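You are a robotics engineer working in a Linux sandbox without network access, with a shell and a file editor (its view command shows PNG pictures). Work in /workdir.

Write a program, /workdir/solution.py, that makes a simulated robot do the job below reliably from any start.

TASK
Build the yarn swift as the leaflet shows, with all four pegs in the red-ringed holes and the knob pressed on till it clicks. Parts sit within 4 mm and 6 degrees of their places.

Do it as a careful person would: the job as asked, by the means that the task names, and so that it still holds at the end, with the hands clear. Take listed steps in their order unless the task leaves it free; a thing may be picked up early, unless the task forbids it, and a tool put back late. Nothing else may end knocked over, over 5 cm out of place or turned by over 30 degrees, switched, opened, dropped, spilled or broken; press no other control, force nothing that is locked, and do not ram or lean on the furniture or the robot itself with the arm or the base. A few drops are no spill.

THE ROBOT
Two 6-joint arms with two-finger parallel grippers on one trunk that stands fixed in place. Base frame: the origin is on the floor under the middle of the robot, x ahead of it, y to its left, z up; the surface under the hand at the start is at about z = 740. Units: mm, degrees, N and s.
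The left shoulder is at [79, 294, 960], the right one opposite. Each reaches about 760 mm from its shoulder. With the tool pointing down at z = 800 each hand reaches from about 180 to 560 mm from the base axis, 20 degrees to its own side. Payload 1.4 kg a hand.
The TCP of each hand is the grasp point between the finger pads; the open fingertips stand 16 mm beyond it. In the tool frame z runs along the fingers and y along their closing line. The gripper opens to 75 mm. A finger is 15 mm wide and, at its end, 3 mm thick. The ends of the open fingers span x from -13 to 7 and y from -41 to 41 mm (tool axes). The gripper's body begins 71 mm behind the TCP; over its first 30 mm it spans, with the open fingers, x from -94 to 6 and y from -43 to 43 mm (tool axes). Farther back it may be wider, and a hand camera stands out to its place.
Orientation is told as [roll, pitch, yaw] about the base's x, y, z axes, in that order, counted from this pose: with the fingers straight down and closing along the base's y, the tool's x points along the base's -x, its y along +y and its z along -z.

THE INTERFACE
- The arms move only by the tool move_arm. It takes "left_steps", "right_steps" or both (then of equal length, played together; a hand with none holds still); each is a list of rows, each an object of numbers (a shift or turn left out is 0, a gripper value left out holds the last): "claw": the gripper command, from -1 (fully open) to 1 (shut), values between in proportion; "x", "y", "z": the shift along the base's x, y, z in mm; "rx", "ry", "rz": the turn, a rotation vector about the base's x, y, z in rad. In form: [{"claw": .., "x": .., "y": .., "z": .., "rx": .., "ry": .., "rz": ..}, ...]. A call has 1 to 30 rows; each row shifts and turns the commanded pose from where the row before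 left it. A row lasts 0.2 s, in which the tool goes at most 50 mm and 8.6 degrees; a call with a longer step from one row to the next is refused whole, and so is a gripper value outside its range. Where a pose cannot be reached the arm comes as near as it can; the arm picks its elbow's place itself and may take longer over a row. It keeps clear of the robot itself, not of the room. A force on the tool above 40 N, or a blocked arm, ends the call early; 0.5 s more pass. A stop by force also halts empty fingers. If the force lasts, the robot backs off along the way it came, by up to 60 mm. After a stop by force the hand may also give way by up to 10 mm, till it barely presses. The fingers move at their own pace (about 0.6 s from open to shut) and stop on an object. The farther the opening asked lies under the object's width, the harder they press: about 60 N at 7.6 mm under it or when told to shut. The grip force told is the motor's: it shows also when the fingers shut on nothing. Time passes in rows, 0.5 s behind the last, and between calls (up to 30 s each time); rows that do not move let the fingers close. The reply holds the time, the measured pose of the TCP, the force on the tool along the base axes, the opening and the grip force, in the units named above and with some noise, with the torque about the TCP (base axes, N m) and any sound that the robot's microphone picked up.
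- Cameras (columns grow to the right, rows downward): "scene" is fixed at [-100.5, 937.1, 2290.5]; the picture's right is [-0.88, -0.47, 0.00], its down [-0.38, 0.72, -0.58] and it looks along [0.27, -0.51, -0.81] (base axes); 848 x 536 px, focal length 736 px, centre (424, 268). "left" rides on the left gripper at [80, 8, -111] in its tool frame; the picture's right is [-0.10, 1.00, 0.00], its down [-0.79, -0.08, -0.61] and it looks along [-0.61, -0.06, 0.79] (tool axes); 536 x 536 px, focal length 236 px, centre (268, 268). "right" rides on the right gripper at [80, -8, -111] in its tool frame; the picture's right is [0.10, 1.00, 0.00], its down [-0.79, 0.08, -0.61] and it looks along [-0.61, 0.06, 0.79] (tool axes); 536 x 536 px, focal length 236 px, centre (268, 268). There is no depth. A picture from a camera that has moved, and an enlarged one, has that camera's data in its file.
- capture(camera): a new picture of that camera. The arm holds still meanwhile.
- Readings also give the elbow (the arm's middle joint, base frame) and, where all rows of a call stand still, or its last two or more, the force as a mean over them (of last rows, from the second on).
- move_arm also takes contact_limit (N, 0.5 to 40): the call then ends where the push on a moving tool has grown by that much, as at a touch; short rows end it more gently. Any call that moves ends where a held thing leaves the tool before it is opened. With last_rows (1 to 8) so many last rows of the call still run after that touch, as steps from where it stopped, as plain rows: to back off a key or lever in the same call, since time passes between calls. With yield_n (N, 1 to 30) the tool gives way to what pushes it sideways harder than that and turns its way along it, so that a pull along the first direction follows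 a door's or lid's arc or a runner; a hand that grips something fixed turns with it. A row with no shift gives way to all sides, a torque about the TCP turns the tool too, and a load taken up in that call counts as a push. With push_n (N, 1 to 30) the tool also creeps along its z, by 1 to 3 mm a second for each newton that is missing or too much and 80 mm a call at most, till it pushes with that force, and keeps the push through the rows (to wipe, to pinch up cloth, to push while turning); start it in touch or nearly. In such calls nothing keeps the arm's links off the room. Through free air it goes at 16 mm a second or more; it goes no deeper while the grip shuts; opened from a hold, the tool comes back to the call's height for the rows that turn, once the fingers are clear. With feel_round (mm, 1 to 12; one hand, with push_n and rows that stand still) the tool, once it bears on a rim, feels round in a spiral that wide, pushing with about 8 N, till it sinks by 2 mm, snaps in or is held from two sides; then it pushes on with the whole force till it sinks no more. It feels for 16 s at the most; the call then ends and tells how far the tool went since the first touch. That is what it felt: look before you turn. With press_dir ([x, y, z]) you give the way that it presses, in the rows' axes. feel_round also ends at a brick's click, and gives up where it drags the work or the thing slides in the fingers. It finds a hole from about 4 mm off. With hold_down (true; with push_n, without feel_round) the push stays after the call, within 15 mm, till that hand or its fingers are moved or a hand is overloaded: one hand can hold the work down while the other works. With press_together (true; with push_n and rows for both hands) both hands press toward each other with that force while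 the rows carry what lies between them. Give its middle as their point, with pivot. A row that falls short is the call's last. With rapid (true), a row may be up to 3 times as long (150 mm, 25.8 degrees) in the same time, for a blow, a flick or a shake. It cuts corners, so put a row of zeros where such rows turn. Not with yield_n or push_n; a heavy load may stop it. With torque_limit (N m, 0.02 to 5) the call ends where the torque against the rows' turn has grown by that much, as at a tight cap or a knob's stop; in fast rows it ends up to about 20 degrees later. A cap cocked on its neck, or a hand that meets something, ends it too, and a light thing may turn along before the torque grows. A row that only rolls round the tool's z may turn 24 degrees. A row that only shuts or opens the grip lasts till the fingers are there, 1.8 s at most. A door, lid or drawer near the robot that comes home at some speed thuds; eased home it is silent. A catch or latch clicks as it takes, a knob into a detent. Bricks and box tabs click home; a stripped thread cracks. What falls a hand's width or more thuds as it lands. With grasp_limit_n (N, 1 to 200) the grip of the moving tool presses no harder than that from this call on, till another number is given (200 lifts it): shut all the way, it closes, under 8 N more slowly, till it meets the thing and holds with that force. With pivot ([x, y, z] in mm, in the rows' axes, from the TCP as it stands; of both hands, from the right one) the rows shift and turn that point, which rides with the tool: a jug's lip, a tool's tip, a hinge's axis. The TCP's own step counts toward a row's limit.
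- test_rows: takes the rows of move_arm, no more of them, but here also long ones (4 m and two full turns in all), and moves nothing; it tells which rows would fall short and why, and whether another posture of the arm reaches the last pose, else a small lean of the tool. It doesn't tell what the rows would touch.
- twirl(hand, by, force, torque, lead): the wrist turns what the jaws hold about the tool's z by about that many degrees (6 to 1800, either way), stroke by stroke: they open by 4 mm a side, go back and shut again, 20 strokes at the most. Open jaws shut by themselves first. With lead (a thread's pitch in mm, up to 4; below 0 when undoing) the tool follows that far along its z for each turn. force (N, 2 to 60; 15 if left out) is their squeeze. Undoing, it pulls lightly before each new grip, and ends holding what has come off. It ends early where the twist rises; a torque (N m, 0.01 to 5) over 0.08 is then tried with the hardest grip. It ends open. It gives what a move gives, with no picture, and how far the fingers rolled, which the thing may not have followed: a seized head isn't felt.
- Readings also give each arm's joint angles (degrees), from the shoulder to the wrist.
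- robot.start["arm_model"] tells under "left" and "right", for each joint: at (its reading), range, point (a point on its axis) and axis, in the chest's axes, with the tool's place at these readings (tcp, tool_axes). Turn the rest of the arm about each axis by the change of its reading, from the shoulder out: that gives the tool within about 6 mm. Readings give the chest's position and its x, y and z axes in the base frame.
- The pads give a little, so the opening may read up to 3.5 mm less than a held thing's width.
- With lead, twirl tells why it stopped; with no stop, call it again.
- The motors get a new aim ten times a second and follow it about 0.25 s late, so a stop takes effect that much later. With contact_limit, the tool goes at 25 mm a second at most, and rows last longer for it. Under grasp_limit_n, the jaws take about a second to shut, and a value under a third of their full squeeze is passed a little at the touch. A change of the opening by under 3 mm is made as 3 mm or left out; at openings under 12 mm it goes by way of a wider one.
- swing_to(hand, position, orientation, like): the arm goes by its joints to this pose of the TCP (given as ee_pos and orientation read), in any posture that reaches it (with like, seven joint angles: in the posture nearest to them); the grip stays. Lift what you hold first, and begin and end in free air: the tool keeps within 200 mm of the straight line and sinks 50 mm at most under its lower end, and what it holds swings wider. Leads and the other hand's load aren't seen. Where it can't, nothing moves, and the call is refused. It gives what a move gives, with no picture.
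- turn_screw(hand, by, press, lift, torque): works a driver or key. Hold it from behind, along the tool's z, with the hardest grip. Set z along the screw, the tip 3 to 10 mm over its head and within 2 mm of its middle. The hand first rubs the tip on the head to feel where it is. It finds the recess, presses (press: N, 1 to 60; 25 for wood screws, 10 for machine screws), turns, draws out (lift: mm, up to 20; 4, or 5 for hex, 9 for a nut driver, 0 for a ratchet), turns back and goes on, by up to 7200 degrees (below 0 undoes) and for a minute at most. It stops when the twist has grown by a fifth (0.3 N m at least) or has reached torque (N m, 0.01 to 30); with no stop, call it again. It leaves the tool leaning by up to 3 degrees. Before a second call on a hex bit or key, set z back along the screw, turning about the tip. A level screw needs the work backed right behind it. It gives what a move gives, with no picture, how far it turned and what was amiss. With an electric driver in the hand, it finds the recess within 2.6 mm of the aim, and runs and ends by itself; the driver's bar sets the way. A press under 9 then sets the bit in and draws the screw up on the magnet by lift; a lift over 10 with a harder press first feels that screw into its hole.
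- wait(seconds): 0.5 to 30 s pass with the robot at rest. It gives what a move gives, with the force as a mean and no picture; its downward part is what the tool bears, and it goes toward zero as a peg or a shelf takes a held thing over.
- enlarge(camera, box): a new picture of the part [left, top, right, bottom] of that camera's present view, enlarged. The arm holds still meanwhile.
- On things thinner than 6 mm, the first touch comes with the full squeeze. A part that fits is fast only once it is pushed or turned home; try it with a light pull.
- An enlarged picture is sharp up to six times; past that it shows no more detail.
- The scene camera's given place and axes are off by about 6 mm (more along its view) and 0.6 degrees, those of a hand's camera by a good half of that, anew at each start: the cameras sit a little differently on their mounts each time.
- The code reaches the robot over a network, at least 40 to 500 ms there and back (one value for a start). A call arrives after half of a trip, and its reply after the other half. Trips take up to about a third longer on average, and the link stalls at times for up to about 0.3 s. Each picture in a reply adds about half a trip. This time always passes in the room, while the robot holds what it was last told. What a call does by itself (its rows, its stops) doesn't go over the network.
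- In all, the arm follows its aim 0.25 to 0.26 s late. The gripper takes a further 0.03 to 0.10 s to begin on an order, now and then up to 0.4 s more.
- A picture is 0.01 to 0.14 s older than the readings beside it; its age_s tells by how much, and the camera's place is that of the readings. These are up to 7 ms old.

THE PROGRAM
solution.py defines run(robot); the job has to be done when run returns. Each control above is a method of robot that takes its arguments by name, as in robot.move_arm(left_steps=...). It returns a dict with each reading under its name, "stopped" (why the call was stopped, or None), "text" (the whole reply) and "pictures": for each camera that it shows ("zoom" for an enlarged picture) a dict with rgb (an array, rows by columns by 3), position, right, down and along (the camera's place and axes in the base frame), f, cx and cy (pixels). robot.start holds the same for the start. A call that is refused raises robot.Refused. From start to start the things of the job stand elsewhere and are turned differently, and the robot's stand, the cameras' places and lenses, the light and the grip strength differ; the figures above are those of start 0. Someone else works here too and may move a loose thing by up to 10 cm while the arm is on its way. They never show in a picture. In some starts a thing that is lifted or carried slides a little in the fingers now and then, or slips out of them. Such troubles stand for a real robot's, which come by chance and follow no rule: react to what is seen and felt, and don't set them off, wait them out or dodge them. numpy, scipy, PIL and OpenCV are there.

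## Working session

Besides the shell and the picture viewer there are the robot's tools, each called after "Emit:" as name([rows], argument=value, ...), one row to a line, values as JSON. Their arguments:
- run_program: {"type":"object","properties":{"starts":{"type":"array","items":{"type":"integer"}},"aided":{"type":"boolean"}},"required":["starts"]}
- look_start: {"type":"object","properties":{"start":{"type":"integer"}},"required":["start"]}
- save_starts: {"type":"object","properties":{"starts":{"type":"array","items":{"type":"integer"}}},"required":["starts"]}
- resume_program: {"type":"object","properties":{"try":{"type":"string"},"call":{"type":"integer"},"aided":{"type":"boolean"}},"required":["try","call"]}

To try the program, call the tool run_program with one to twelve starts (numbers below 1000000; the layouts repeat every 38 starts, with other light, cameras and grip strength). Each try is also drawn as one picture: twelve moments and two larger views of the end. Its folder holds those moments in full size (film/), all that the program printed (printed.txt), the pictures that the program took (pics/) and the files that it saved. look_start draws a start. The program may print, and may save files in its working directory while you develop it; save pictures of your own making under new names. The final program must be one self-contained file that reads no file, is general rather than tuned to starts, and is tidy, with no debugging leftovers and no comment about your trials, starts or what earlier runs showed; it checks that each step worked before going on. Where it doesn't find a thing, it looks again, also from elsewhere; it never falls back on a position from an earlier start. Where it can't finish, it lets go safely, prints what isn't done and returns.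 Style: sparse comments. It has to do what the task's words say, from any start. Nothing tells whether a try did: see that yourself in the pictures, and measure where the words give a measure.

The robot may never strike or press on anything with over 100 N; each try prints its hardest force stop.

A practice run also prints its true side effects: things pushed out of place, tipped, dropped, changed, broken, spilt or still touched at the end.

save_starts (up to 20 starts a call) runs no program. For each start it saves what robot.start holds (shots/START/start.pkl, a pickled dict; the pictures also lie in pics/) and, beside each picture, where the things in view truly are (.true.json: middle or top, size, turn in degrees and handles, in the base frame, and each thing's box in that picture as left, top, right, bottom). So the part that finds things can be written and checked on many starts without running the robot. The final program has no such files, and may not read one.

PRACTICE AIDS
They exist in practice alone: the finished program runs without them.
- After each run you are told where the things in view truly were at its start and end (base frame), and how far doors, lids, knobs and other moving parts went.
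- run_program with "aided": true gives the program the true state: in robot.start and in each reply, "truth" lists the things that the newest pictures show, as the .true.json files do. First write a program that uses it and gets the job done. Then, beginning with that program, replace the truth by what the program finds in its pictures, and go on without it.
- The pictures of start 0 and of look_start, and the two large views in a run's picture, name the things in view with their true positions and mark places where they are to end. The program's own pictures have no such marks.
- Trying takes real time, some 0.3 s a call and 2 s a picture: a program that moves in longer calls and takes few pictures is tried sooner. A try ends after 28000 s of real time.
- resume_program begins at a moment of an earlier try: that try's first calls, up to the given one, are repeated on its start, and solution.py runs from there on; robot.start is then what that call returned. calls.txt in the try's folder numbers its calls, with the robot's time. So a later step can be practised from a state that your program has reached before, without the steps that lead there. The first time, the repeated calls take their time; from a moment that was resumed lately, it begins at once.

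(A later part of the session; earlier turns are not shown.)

Emit:
run_program(starts=[188,189,190,191,192,193,194,195,196,197,198,199])

```text
start 188: the program ran to its end; ended at 789 s after 420 calls; force stops 0; side effects: none; picture: runs/045_start188/film.png
truly, at the start (base frame, mm): lower swift foot middle [427.0, -80.0, 758.0], turned 56.0 degrees; upper swift foot middle [341.0, 379.0, 758.0], turned -99.0 degrees; swift spindle middle [404.0, -356.0, 795.0], turned -90.0 degrees; swift riser middle [429.0, 428.0, 761.0], turned 124.0 degrees; bearing ring middle [536.0, 311.0, 750.0], turned -45.0 degrees; lower swift arm middle [251.0, 191.0, 755.0], turned -90.0 degrees; upper swift arm middle [253.0, -285.0, 755.0], turned -90.0 degrees; swift peg middle [403.0, -256.0, 805.0], turned -90.0 degrees; swift peg middle [403.0, -306.0, 805.0], turned -90.0 degrees; swift peg middle [404.0, -406.0, 805.0], turned -90.0 degrees; swift peg middle [404.0, -456.0, 805.0], turned -90.0 degrees; swift knob middle [537.0, -56.0, 757.0], turned -92.0 degrees; peg block middle [404.0, -356.0, 756.0], turned -90.0 degrees; blue project board middle [382.0, -46.0, 743.0], turned -90.0 degrees; swift leaflet middle [717.0, -89.0, 873.0], turned -86.0 degrees
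truly, at the end (base frame, mm): lower swift foot middle [398.0, -61.0, 758.0], turned 115.0 degrees; upper swift foot middle [399.0, -61.0, 758.0], turned -155.0 degrees; swift riser middle [398.0, -60.0, 785.0], turned 104.0 degrees; lower swift arm middle [398.0, -60.0, 817.0], turned 161.0 degrees; upper swift arm middle [398.0, -60.0, 817.0], turned -110.0 degrees; swift peg middle [450.0, 86.0, 865.0], turned -5.0 degrees; swift peg middle [544.0, -111.0, 865.0], turned -35.0 degrees; swift peg middle [251.0, -8.0, 865.0], turned -51.0 degrees; swift peg middle [344.0, -206.0, 865.0], turned -66.0 degrees; swift knob middle [398.0, -60.0, 840.0], turned -158.0 degrees; peg block middle [405.0, -356.0, 756.0], turned -90.0 degrees
The swift is built.

start 189: the program ran to its end; ended at 835 s after 468 calls; force stops 0; side effects: none; picture: runs/045_start189/film.png
truly, at the start (base frame, mm): lower swift foot middle [413.0, 14.0, 758.0], turned 180.0 degrees; upper swift foot middle [449.0, 537.0, 758.0], turned -57.0 degrees; swift spindle middle [451.0, -230.0, 795.0], turned -90.0 degrees; swift riser middle [549.0, 260.0, 761.0], turned 110.0 degrees; bearing ring middle [525.0, 364.0, 750.0], turned 141.0 degrees; lower swift arm middle [274.0, 372.0, 755.0], turned -89.0 degrees; upper swift arm middle [311.0, -279.0, 755.0], turned -83.0 degrees; swift peg middle [451.0, -130.0, 805.0], turned -90.0 degrees; swift peg middle [451.0, -180.0, 805.0], turned -90.0 degrees; swift peg middle [451.0, -280.0, 805.0], turned -90.0 degrees; swift peg middle [451.0, -330.0, 805.0], turned -90.0 degrees; swift knob middle [552.0, 147.0, 757.0], turned -171.0 degrees; peg block middle [451.0, -230.0, 756.0], turned -90.0 degrees
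truly, at the end (base frame, mm): lower swift foot middle [400.0, 44.0, 758.0], turned 135.0 degrees; upper swift foot middle [400.0, 44.0, 758.0], turned -135.0 degrees; swift riser middle [400.0, 44.0, 785.0], turned 139.0 degrees; lower swift arm middle [400.0, 44.0, 817.0], turned -178.0 degrees; upper swift arm middle [400.0, 44.0, 817.0], turned -88.0 degrees; swift peg middle [555.0, 49.0, 865.0], turned -58.0 degrees; swift peg middle [395.0, 199.0, 865.0], turned -43.0 degrees; swift peg middle [406.0, -111.0, 865.0], turned -13.0 degrees; swift peg middle [245.0, 39.0, 865.0], turned -73.0 degrees; swift knob middle [400.0, 43.0, 840.0], turned -124.0 degrees; peg block middle [450.0, -230.0, 756.0], turned -90.0 degrees
Trouble: the knob is not where it was
The swift is built.

start 190: the program ran to its end; ended at 598 s after 384 calls; force stops 0; side effects: none; picture: runs/045_start190/film.png
truly, at the start (base frame, mm): lower swift foot middle [579.0, 205.0, 758.0], turned -80.0 degrees; upper swift foot middle [419.0, 321.0, 758.0], turned 93.0 degrees; swift spindle middle [501.0, -280.0, 795.0], turned -90.0 degrees; swift riser middle [500.0, 428.0, 761.0], turned -109.0 degrees; bearing ring middle [293.0, 317.0, 749.0], turned 81.0 degrees; lower swift arm middle [351.0, 268.0, 755.0], turned -90.0 degrees; upper swift arm middle [414.0, -361.0, 755.0], turned 84.0 degrees; swift peg middle [501.0, -180.0, 805.0], turned -90.0 degrees; swift peg middle [501.0, -230.0, 805.0], turned -90.0 degrees; swift peg middle [501.0, -330.0, 805.0], turned -90.0 degrees; swift peg middle [501.0, -380.0, 805.0], turned -90.0 degrees; swift knob middle [494.0, 233.0, 757.0], turned -174.0 degrees; blue project board middle [481.0,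 30.0, 743.0], turned -90.0 degrees; peg block middle [501.0, -280.0, 756.0], turned -90.0 degrees
truly, at the end (base frame, mm): lower swift foot middle [398.0, -41.0, 758.0], turned -30.0 degrees; upper swift foot middle [398.0, -41.0, 758.0], turned -120.0 degrees; swift riser middle [399.0, -41.0, 785.0], turned -170.0 degrees; lower swift arm middle [399.0, -41.0, 817.0], turned 14.0 degrees; upper swift arm middle [399.0, -41.0, 817.0], turned 104.0 degrees; swift peg middle [549.0, -3.0, 865.0], turned -31.0 degrees; swift peg middle [362.0, 109.0, 865.0], turned -47.0 degrees; swift peg middle [436.0, -191.0, 865.0], turned -136.0 degrees; swift peg middle [248.0, -79.0, 865.0], turned -75.0 degrees; swift knob middle [399.0, -41.0, 840.0], turned 141.0 degrees; peg block middle [501.0, -280.0, 756.0], turned -90.0 degrees
The swift is built.

start 191: the program ran to its end; ended at 736 s after 415 calls; force stops 0; side effects: none; picture: runs/045_start191/film.png
truly, at the start (base frame, mm): lower swift foot middle [533.0, 19.0, 758.0], turned -112.0 degrees; upper swift foot middle [382.0, 385.0, 758.0], turned -86.0 degrees; swift spindle middle [451.0, -280.0, 795.0], turned -90.0 degrees; swift riser middle [379.0, 173.0, 761.0], turned -113.0 degrees; bearing ring middle [248.0, 249.0, 750.0], turned 99.0 degrees; lower swift arm middle [301.0, 268.0, 755.0], turned -90.0 degrees; upper swift arm middle [287.0, -297.0, 755.0], turned 80.0 degrees; swift peg middle [451.0, -180.0, 805.0], turned -90.0 degrees; swift peg middle [451.0, -230.0, 805.0], turned -90.0 degrees; swift peg middle [451.0, -330.0, 805.0], turned -90.0 degrees; swift peg middle [451.0, -380.0, 805.0], turned -90.0 degrees; swift knob middle [487.0, 188.0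, 757.0], turned 97.0 degrees; peg block middle [451.0, -280.0, 756.0], turned -90.0 degrees
truly, at the end (base frame, mm): lower swift foot middle [384.0, -19.0, 758.0], turned -86.0 degrees; upper swift foot middle [383.0, -19.0, 758.0], turned 4.0 degrees; swift riser middle [383.0, -19.0, 785.0], turned -150.0 degrees; lower swift arm middle [383.0, -18.0, 817.0], turned -40.0 degrees; upper swift arm middle [383.0, -18.0, 817.0], turned 50.0 degrees; swift peg middle [484.0, 101.0, 864.0], turned -26.0 degrees; swift peg middle [502.0, -117.0, 865.0], turned -40.0 degrees; swift peg middle [264.0, 82.0, 865.0], turned -11.0 degrees; swift peg middle [284.0, -136.0, 865.0], turned -40.0 degrees; swift knob middle [383.0, -18.0, 840.0], turned 131.0 degrees; peg block middle [451.0, -280.0, 756.0], turned -91.0 degrees
The swift is built.

start 192: the program ran to its end; ended at 843 s after 427 calls; force stops 0; side effects: none; picture: runs/045_start192/film.png
truly, at the start (base frame, mm): lower swift foot middle [430.0, -146.0, 758.0], turned -167.0 degrees; upper swift foot middle [491.0, 59.0, 758.0], turned 89.0 degrees; swift spindle middle [399.0, -350.0, 795.0], turned -90.0 degrees; swift riser middle [477.0, 260.0, 761.0], turned 90.0 degrees; bearing ring middle [481.0, 403.0, 750.0], turned -178.0 degrees; lower swift arm middle [249.0, 198.0, 755.0], turned -90.0 degrees; upper swift arm middle [249.0, -278.0, 755.0], turned -90.0 degrees; swift peg middle [399.0, -250.0, 805.0], turned -90.0 degrees; swift peg middle [399.0, -300.0, 805.0], turned -90.0 degrees; swift peg middle [399.0, -400.0, 805.0], turned -90.0 degrees; swift peg middle [399.0, -450.0, 805.0], turned -90.0 degrees; swift knob middle [341.0, -64.0, 757.0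], turned -141.0 degrees; blue project board middle [379.0, -40.0, 743.0], turned -90.0 degrees; peg block middle [399.0, -350.0, 756.0], turned -90.0 degrees
truly, at the end (base frame, mm): lower swift foot middle [398.0, -60.0, 758.0], turned -65.0 degrees; upper swift foot middle [398.0, -60.0, 758.0], turned -155.0 degrees; swift riser middle [398.0, -60.0, 785.0], turned 130.0 degrees; lower swift arm middle [398.0, -60.0, 817.0], turned 160.0 degrees; upper swift arm middle [398.0, -60.0, 817.0], turned -111.0 degrees; swift peg middle [453.0, 85.0, 865.0], turned -20.0 degrees; swift peg middle [543.0, -113.0, 865.0], turned -35.0 degrees; swift peg middle [252.0, -8.0, 865.0], turned -51.0 degrees; swift peg middle [343.0, -205.0, 865.0], turned -51.0 degrees; swift knob middle [398.0, -60.0, 840.0], turned -116.0 degrees; peg block middle [399.0, -348.0, 756.0], turned -91.0 degrees
The swift is built.

start 193: the program ran to its end; ended at 745 s after 430 calls; force stops 0; side effects: none; picture: runs/045_start193/film.png
truly, at the start (base frame, mm): lower swift foot middle [519.0, -4.0, 758.0], turned 91.0 degrees; upper swift foot middle [565.0, 296.0, 758.0], turned -177.0 degrees; swift spindle middle [501.0, -280.0, 795.0], turned -90.0 degrees; swift riser middle [611.0, 434.0, 761.0], turned 167.0 degrees; bearing ring middle [512.0, 352.0, 750.0], turned -179.0 degrees; lower swift arm middle [329.0, 257.0, 755.0], turned -88.0 degrees; upper swift arm middle [351.0, -208.0, 755.0], turned -90.0 degrees; swift peg middle [501.0, -180.0, 805.0], turned -90.0 degrees; swift peg middle [501.0, -230.0, 805.0], turned -90.0 degrees; swift peg middle [501.0, -330.0, 805.0], turned -90.0 degrees; swift peg middle [501.0, -380.0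, 805.0], turned -90.0 degrees; swift knob middle [574.0, 495.0, 757.0], turned -128.0 degrees; blue project board middle [481.0, 30.0, 743.0], turned -90.0 degrees; peg block middle [501.0, -280.0, 756.0], turned -90.0 degrees
truly, at the end (base frame, mm): lower swift foot middle [415.0, -63.0, 758.0], turned 55.0 degrees; upper swift foot middle [415.0, -63.0, 758.0], turned 145.0 degrees; swift riser middle [416.0, -63.0, 785.0], turned 103.0 degrees; lower swift arm middle [416.0, -63.0, 817.0], turned -81.0 degrees; upper swift arm middle [416.0, -62.0, 817.0], turned -171.0 degrees; swift peg middle [570.0, -37.0, 865.0], turned -35.0 degrees; swift peg middle [391.0, 90.0, 865.0], turned -50.0 degrees; swift peg middle [442.0, -216.0, 865.0], turned -51.0 degrees; swift peg middle [263.0, -88.0, 865.0], turned -111.0 degrees; swift knob middle [416.0, -63.0, 840.0], turned -178.0 degrees; peg block middle [501.0, -280.0, 756.0], turned -90.0 degrees
The swift is built.

start 194: the program ran to its end; ended at 650 s after 383 calls; force stops 0; side effects: none; picture: runs/045_start194/film.png
truly, at the start (base frame, mm): lower swift foot middle [569.0, -6.0, 758.0], turned -46.0 degrees; upper swift foot middle [424.0, 321.0, 758.0], turned -90.0 degrees; swift spindle middle [503.0, -298.0, 795.0], turned -90.0 degrees; swift riser middle [589.0, 392.0, 761.0], turned 77.0 degrees; bearing ring middle [601.0, 236.0, 750.0], turned -38.0 degrees; lower swift arm middle [349.0, 249.0, 755.0], turned -90.0 degrees; upper swift arm middle [378.0, -341.0, 755.0], turned 107.0 degrees; swift peg middle [502.0, -198.0, 805.0], turned -90.0 degrees; swift peg middle [503.0, -248.0, 805.0], turned -90.0 degrees; swift peg middle [503.0, -348.0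, 805.0], turned -90.0 degrees; swift peg middle [504.0, -398.0, 805.0], turned -90.0 degrees; swift knob middle [520.0, 310.0, 757.0], turned -93.0 degrees; blue project board middle [481.0, 12.0, 743.0], turned -90.0 degrees; peg block middle [503.0, -298.0, 756.0], turned -90.0 degrees
truly, at the end (base frame, mm): lower swift foot middle [412.0, -55.0, 758.0], turned -90.0 degrees; upper swift foot middle [412.0, -55.0, 758.0], turned 180.0 degrees; swift riser middle [413.0, -56.0, 785.0], turned 61.0 degrees; lower swift arm middle [413.0, -57.0, 817.0], turned -45.0 degrees; upper swift arm middle [413.0, -57.0, 817.0], turned -135.0 degrees; swift peg middle [523.0, -165.0, 865.0], turned -105.0 degrees; swift peg middle [523.0, 52.0, 865.0], turned -60.0 degrees; swift peg middle [303.0, 52.0, 865.0], turned -16.0 degrees; swift peg middle [303.0, -166.0, 865.0], turned -60.0 degrees; swift knob middle [413.0, -56.0, 840.0], turned -154.0 degrees; peg block middle [503.0, -298.0, 756.0], turned -90.0 degrees
The swift is built.

start 195: the program ran to its end; ended at 883 s after 457 calls; force stops 0; side effects: none; picture: runs/045_start195/film.png
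truly, at the start (base frame, mm): lower swift foot middle [471.0, -70.0, 758.0], turned -90.0 degrees; upper swift foot middle [551.0, 364.0, 758.0], turned 86.0 degrees; swift spindle middle [451.0, -380.0, 795.0], turned -90.0 degrees; swift riser middle [542.0, 1.0, 761.0], turned -174.0 degrees; bearing ring middle [527.0, 202.0, 750.0], turned -36.0 degrees; lower swift arm middle [301.0, 168.0, 755.0], turned -90.0 degrees; upper swift arm middle [358.0, -215.0, 755.0], turned 87.0 degrees; swift peg middle [451.0, -280.0, 805.0], turned -90.0 degrees; swift peg middle [451.0, -330.0, 805.0], turned -90.0 degrees; swift peg middle [451.0, -430.0, 805.0], turned -90.0 degrees; swift peg middle [451.0, -480.0, 805.0], turned -90.0 degrees; swift knob middle [358.0, 304.0, 757.0], turned 76.0 degrees; blue project board middle [431.0, -70.0, 743.0], turned -90.0 degrees; peg block middle [451.0, -380.0, 756.0], turned -90.0 degrees
truly, at the end (base frame, mm): lower swift foot middle [416.0, -20.0, 758.0], turned -55.0 degrees; upper swift foot middle [416.0, -20.0, 758.0], turned 35.0 degrees; swift riser middle [415.0, -20.0, 785.0], turned 177.0 degrees; lower swift arm middle [414.0, -20.0, 817.0], turned 173.0 degrees; upper swift arm middle [414.0, -20.0, 817.0], turned 81.0 degrees; swift peg middle [437.0, 133.0, 865.0], turned -23.0 degrees; swift peg middle [568.0, -40.0, 865.0], turned -23.0 degrees; swift peg middle [260.0, -1.0, 865.0], turned -53.0 degrees; swift peg middle [391.0, -173.0, 865.0], turned -55.0 degrees; swift knob middle [414.0, -20.0, 840.0], turned 52.0 degrees; peg block middle [451.0, -380.0, 756.0], turned -90.0 degrees
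The swift is built.

start 196: the program ran to its end; ended at 826 s after 444 calls; force stops 0; side effects: none; picture: runs/045_start196/film.png
truly, at the start (base frame, mm): lower swift foot middle [537.0, 183.0, 758.0], turned 110.0 degrees; upper swift foot middle [362.0, 549.0, 758.0], turned 89.0 degrees; swift spindle middle [455.0, -164.0, 795.0], turned -90.0 degrees; swift riser middle [547.0, 507.0, 761.0], turned 79.0 degrees; bearing ring middle [501.0, 383.0, 750.0], turned 46.0 degrees; lower swift arm middle [300.0, 383.0, 755.0], turned -90.0 degrees; upper swift arm middle [317.0, -192.0, 755.0], turned -102.0 degrees; swift peg middle [454.0, -64.0, 805.0], turned -90.0 degrees; swift peg middle [454.0, -114.0, 805.0], turned -90.0 degrees; swift peg middle [455.0, -214.0, 805.0], turned -90.0 degrees; swift peg middle [456.0, -264.0, 805.0], turned -90.0 degrees; swift knob middle [358.0, 103.0, 757.0], turned 17.0 degrees; blue project board middle [432.0, 146.0, 743.0], turned -90.0 degrees; peg block middle [455.0, -164.0, 756.0], turned -90.0 degrees
truly, at the end (base frame, mm): lower swift foot middle [427.0, 106.0, 758.0], turned 99.0 degrees; upper swift foot middle [427.0, 106.0, 758.0], turned 10.0 degrees; swift riser middle [426.0, 106.0, 785.0], turned -45.0 degrees; lower swift arm middle [426.0, 106.0, 817.0], turned 145.0 degrees; upper swift arm middle [426.0, 106.0, 817.0], turned -125.0 degrees; swift peg middle [515.0, 234.0, 865.0], turned -140.0 degrees; swift peg middle [553.0, 18.0, 865.0], turned -95.0 degrees; swift peg middle [298.0, 194.0, 865.0], turned -4.0 degrees; swift peg middle [338.0, -21.0, 865.0], turned -19.0 degrees; swift knob middle [426.0, 106.0, 840.0], turned 13.0 degrees
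Trouble: the knob is not where it was
The swift is built.

start 197: the program ran to its end; ended at 768 s after 469 calls; force stops 0; side effects: none; picture: runs/045_start197/film.png
truly, at the start (base frame, mm): lower swift foot middle [322.0, -169.0, 758.0], turned -100.0 degrees; upper swift foot middle [443.0, 253.0, 758.0], turned -96.0 degrees; swift spindle middle [501.0, -330.0, 795.0], turned -90.0 degrees; swift riser middle [584.0, 369.0, 761.0], turned 116.0 degrees; bearing ring middle [548.0, 116.0, 750.0], turned 149.0 degrees; lower swift arm middle [351.0, 218.0, 755.0], turned -90.0 degrees; upper swift arm middle [421.0, -177.0, 755.0], turned -86.0 degrees; swift peg middle [501.0, -230.0, 805.0], turned -90.0 degrees; swift peg middle [501.0, -280.0, 805.0], turned -90.0 degrees; swift peg middle [501.0, -380.0, 805.0], turned -90.0 degrees; swift peg middle [501.0, -430.0, 805.0], turned -90.0 degrees; swift knob middle [410.0, 77.0, 757.0], turned 0.0 degrees; blue project board middle [481.0, -20.0, 743.0], turned -90.0 degrees; peg block middle [501.0, -330.0, 756.0], turned -90.0 degrees
truly, at the end (base frame, mm): lower swift foot middle [382.0, -79.0, 758.0], turned 155.0 degrees; upper swift foot middle [382.0, -79.0, 758.0], turned 65.0 degrees; swift riser middle [382.0, -78.0, 785.0], turned 123.0 degrees; lower swift arm middle [382.0, -79.0, 817.0], turned 20.0 degrees; upper swift arm middle [382.0, -79.0, 817.0], turned -70.0 degrees; swift peg middle [528.0, -27.0, 865.0], turned -25.0 degrees; swift peg middle [329.0, 67.0, 865.0], turned -40.0 degrees; swift peg middle [434.0, -225.0, 865.0], turned -99.0 degrees; swift peg middle [235.0, -131.0, 865.0], turned -85.0 degrees; swift knob middle [382.0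, -79.0, 840.0], turned -25.0 degrees; peg block middle [501.0, -330.0, 756.0], turned -90.0 degrees
Trouble: the left arm stopped short: stopped in row 7 (left hand): the held thing left the tool; the commanded pose is now the measured one
Trouble: the left arm stopped short: stopped in row 7 (left hand): the held thing left the tool; the commanded pose is now the measured one
The swift is built.

start 198: the program ran to its end; ended at 781 s after 506 calls; force stops 0; side effects: none; picture: runs/045_start198/film.png
truly, at the start (base frame, mm): lower swift foot middle [521.0, 174.0, 758.0], turned -91.0 degrees; upper swift foot middle [498.0, 425.0, 758.0], turned -165.0 degrees; swift spindle middle [451.0, -180.0, 795.0], turned -90.0 degrees; swift riser middle [520.0, 533.0, 761.0], turned -37.0 degrees; bearing ring middle [413.0, 199.0, 750.0], turned -172.0 degrees; lower swift arm middle [301.0, 368.0, 755.0], turned -90.0 degrees; upper swift arm middle [344.0, -177.0, 755.0], turned 102.0 degrees; swift peg middle [451.0, -80.0, 805.0], turned -90.0 degrees; swift peg middle [451.0, -130.0, 805.0], turned -90.0 degrees; swift peg middle [451.0, -230.0, 805.0], turned -90.0 degrees; swift peg middle [451.0, -280.0, 805.0], turned -90.0 degrees; swift knob middle [440.0, 582.0, 757.0], turned -44.0 degrees; blue project board middle [431.0, 130.0, 743.0], turned -90.0 degrees; peg block middle [451.0, -180.0, 756.0], turned -90.0 degrees; swift leaflet middle [741.0, 233.0, 873.0], turned -89.0 degrees
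truly, at the end (base frame, mm): lower swift foot middle [368.0, 82.0, 758.0], turned -86.0 degrees; upper swift foot middle [368.0, 82.0, 758.0], turned -176.0 degrees; swift riser middle [368.0, 82.0, 785.0], turned -106.0 degrees; lower swift arm middle [368.0, 82.0, 817.0], turned 139.0 degrees; upper swift arm middle [368.0, 82.0, 817.0], turned 49.0 degrees; swift peg middle [470.0, 199.0, 865.0], turned -116.0 degrees; swift peg middle [485.0, -20.0, 865.0], turned -71.0 degrees; swift peg middle [251.0, 184.0, 865.0], turned -26.0 degrees; swift peg middle [267.0, -35.0, 865.0], turned -41.0 degrees; swift knob middle [368.0, 82.0, 840.0], turned -70.0 degrees; peg block middle [450.0, -180.0, 756.0], turned -90.0 degrees
The swift is built.

start 199: the program ran to its end; ended at 731 s after 470 calls; force stops 0; side effects: none; picture: runs/045_start199/film.png
truly, at the start (base frame, mm): lower swift foot middle [508.0, 175.0, 758.0], turned -165.0 degrees; upper swift foot middle [595.0, 414.0, 758.0], turned -33.0 degrees; swift spindle middle [498.0, -221.0, 795.0], turned -90.0 degrees; swift riser middle [482.0, 540.0, 761.0], turned -17.0 degrees; bearing ring middle [421.0, 85.0, 750.0], turned 135.0 degrees; lower swift arm middle [347.0, 327.0, 755.0], turned -90.0 degrees; upper swift arm middle [610.0, -110.0, 755.0], turned -85.0 degrees; swift peg middle [498.0, -121.0, 805.0], turned -90.0 degrees; swift peg middle [498.0, -171.0, 805.0], turned -90.0 degrees; swift peg middle [498.0, -271.0, 805.0], turned -90.0 degrees; swift peg middle [498.0, -321.0, 805.0], turned -90.0 degrees; swift knob middle [455.0, 287.0, 757.0], turned -40.0 degrees; blue project board middle [478.0, 89.0, 743.0], turned -90.0 degrees; peg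 block middle [498.0, -221.0, 756.0], turned -90.0 degrees
truly, at the end (base frame, mm): lower swift foot middle [382.0, -20.0, 758.0], turned 160.0 degrees; upper swift foot middle [382.0, -20.0, 758.0], turned -110.0 degrees; swift riser middle [383.0, -19.0, 785.0], turned -51.0 degrees; lower swift arm middle [383.0, -18.0, 817.0], turned -154.0 degrees; upper swift arm middle [383.0, -18.0, 817.0], turned 115.0 degrees; swift peg middle [523.0, 48.0, 865.0], turned -34.0 degrees; swift peg middle [448.0, -159.0, 865.0], turned -95.0 degrees; swift peg middle [317.0, 122.0, 864.0], turned -35.0 degrees; swift peg middle [243.0, -86.0, 865.0], turned -80.0 degrees; swift knob middle [383.0, -19.0, 840.0], turned -105.0 degrees; peg block middle [499.0, -221.0, 756.0], turned -90.0 degrees
The swift is built.
```

```bash
cd /workdir && cmp solution.py final_045.py && echo same && wc -l solution.py && python3 -m py_compile solution.py && grep -nE "open\(|pickle|truth|dbg|imwrite" solution.py | head; grep -n "#" solution.py | head -40; ls runs | grep 045; cat runs/045_start197/printed.txt; cat runs/045_start189/printed.txt; cat runs/045_start196/printed.txt
```

```text
same
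2406 solution.py
17:BOARD_TOP = 746.  # in the base frame
42:# Geometry
146:# Kinematics
148:JOINTS = [0, 1, 3, 4, 5, 6]  # the third of the seven readings is no joint
237:        ([0] * 6, [.5, .5, .5, 4, 2, 3]),  # joint offsets
238:        ([0] * 6, [.3, .3, .3, 3, 3, 5]),  # the camera's turn and shift
239:        ([0, .05, .04, .3, .1, 0], [.01, .02, .05, .15, .4, .01]),  # flex under weight
240:        ([-.13, -.05, -.02, -.02, -.07, -.03], [.04] * 6),  # play by direction
241:        ([0, 0, 0, .14, .16, 0], [.01, .05, .05, .1, .15, .05]),  # play by weight
242:        ([2, 0, 0], [2.5, 1.5, 1.5])])  # the whole arm's shift
246:        self.chains, self.guess = chains, flat(430, 0, BOARD_TOP)  # the search for the board begins straight ahead
323:# Pictures and the board's grid
326:GRID_RIPPLE = np.array([[0, 0, 0], [-.31, .31, 0]])  # the print's lines lie a little off their even pitch
444:# The parts' shapes, and fitting them to edges
524:WOOD_WEIGHT = 5.9e-6  # N per cubic mm
564:# A spindle that lies mirrors the board in its flanks, so that from afar only the band between them shows.
657:# Finding the parts
659:# log red/green, log blue/green and log brightness, all against the board's, and their spreads
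808:        for name, M in things.items():  # colours blend along the parts' edges
851:# The arms
1143:# Planning
1147:# height and turn in the finished swift
1152:PLATFORM = (-100, -420, 795), (160, 420, 855)  # the robot's own, in its base frame
1581:# Handling
1585:# x, y to the hand's own side, yaw and lean of the tool, high over the table
1589:GOOD, FAIR, FAINT = .66, .48, .4  # support of a fit
1590:EMPTY = 3.5  # fingers that close further hold nothing
1866:# Fitting
1871:ARM_DIP = 10.  # an arm gives way by so much at a red hole before the swift begins to tip
1872:KNOB_RESTS = 3.  # above its seat, before it is pressed
1873:# how exactly a part is aimed: outward, sideways and in yaw at 50 mm
1887:            # The notches meet one way at full height and the other way at half height. The foot is tilted so that
1888:            # the walls which the shoulder's arc moves towards the lower foot enter first and guide the rest.
1896:            # The guiding wall turns the lower foot as it pushes it, which a twist allows for.
2168:# The job
2170:TROUBLES = Failed, LookupError, ValueError  # a fit or plan that breaks down counts as a failed step
045_start188
045_start189
045_start190
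045_start191
045_start192
045_start193
045_start194
045_start195
045_start196
045_start197
045_start198
045_start199
Trouble: the left arm stopped short: stopped in row 7 (left hand): the held thing left the tool; the commanded pose is now the measured one
Trouble: the left arm stopped short: stopped in row 7 (left hand): the held thing left the tool; the commanded pose is now the measured one
The swift is built.
Trouble: the knob is not where it was
The swift is built.
Trouble: the knob is not where it was
The swift is built.
```

View /workdir/runs/045_start197/film.png

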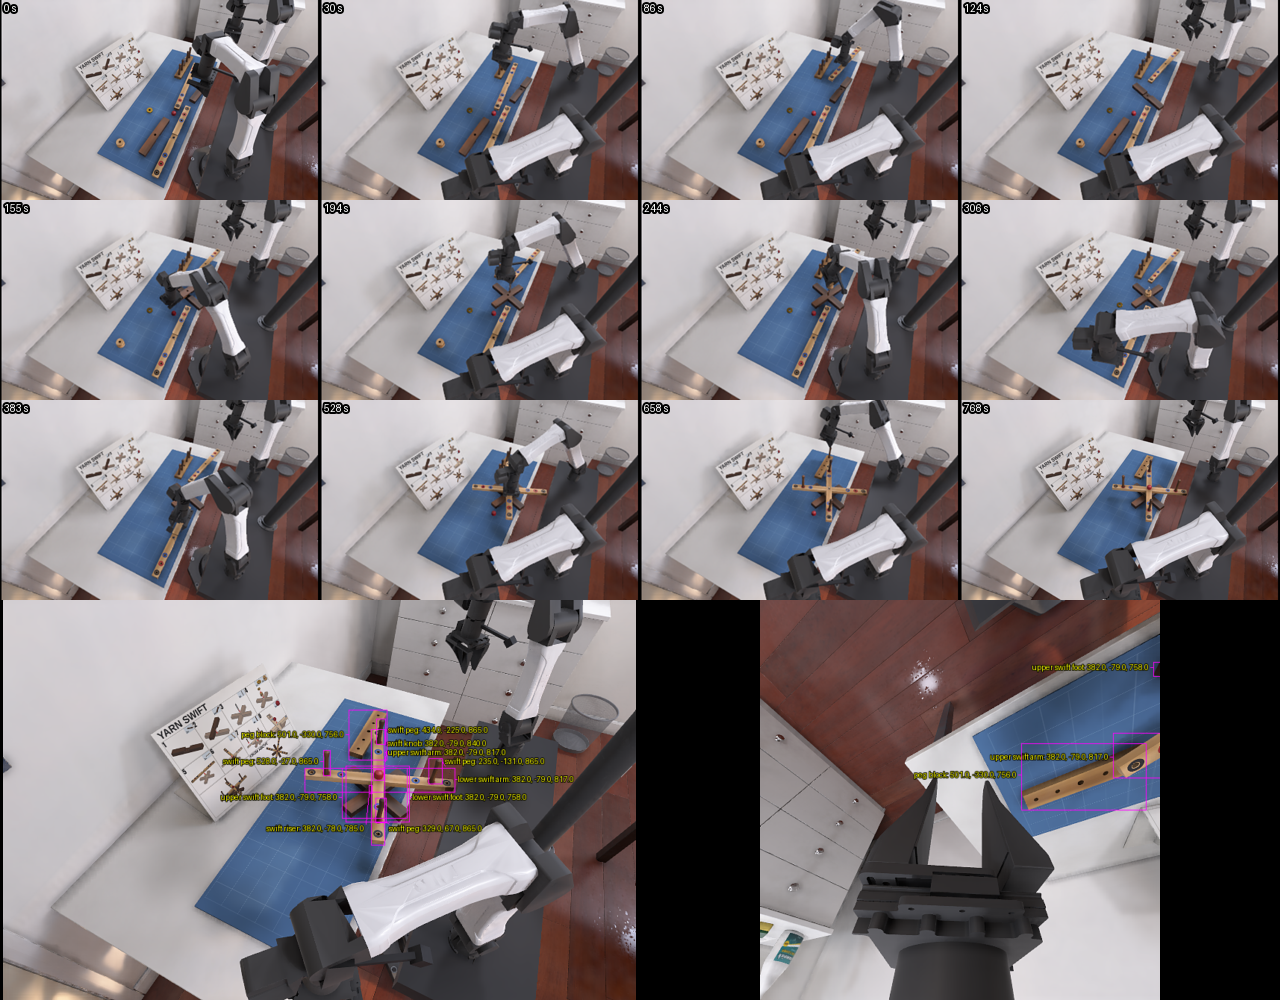

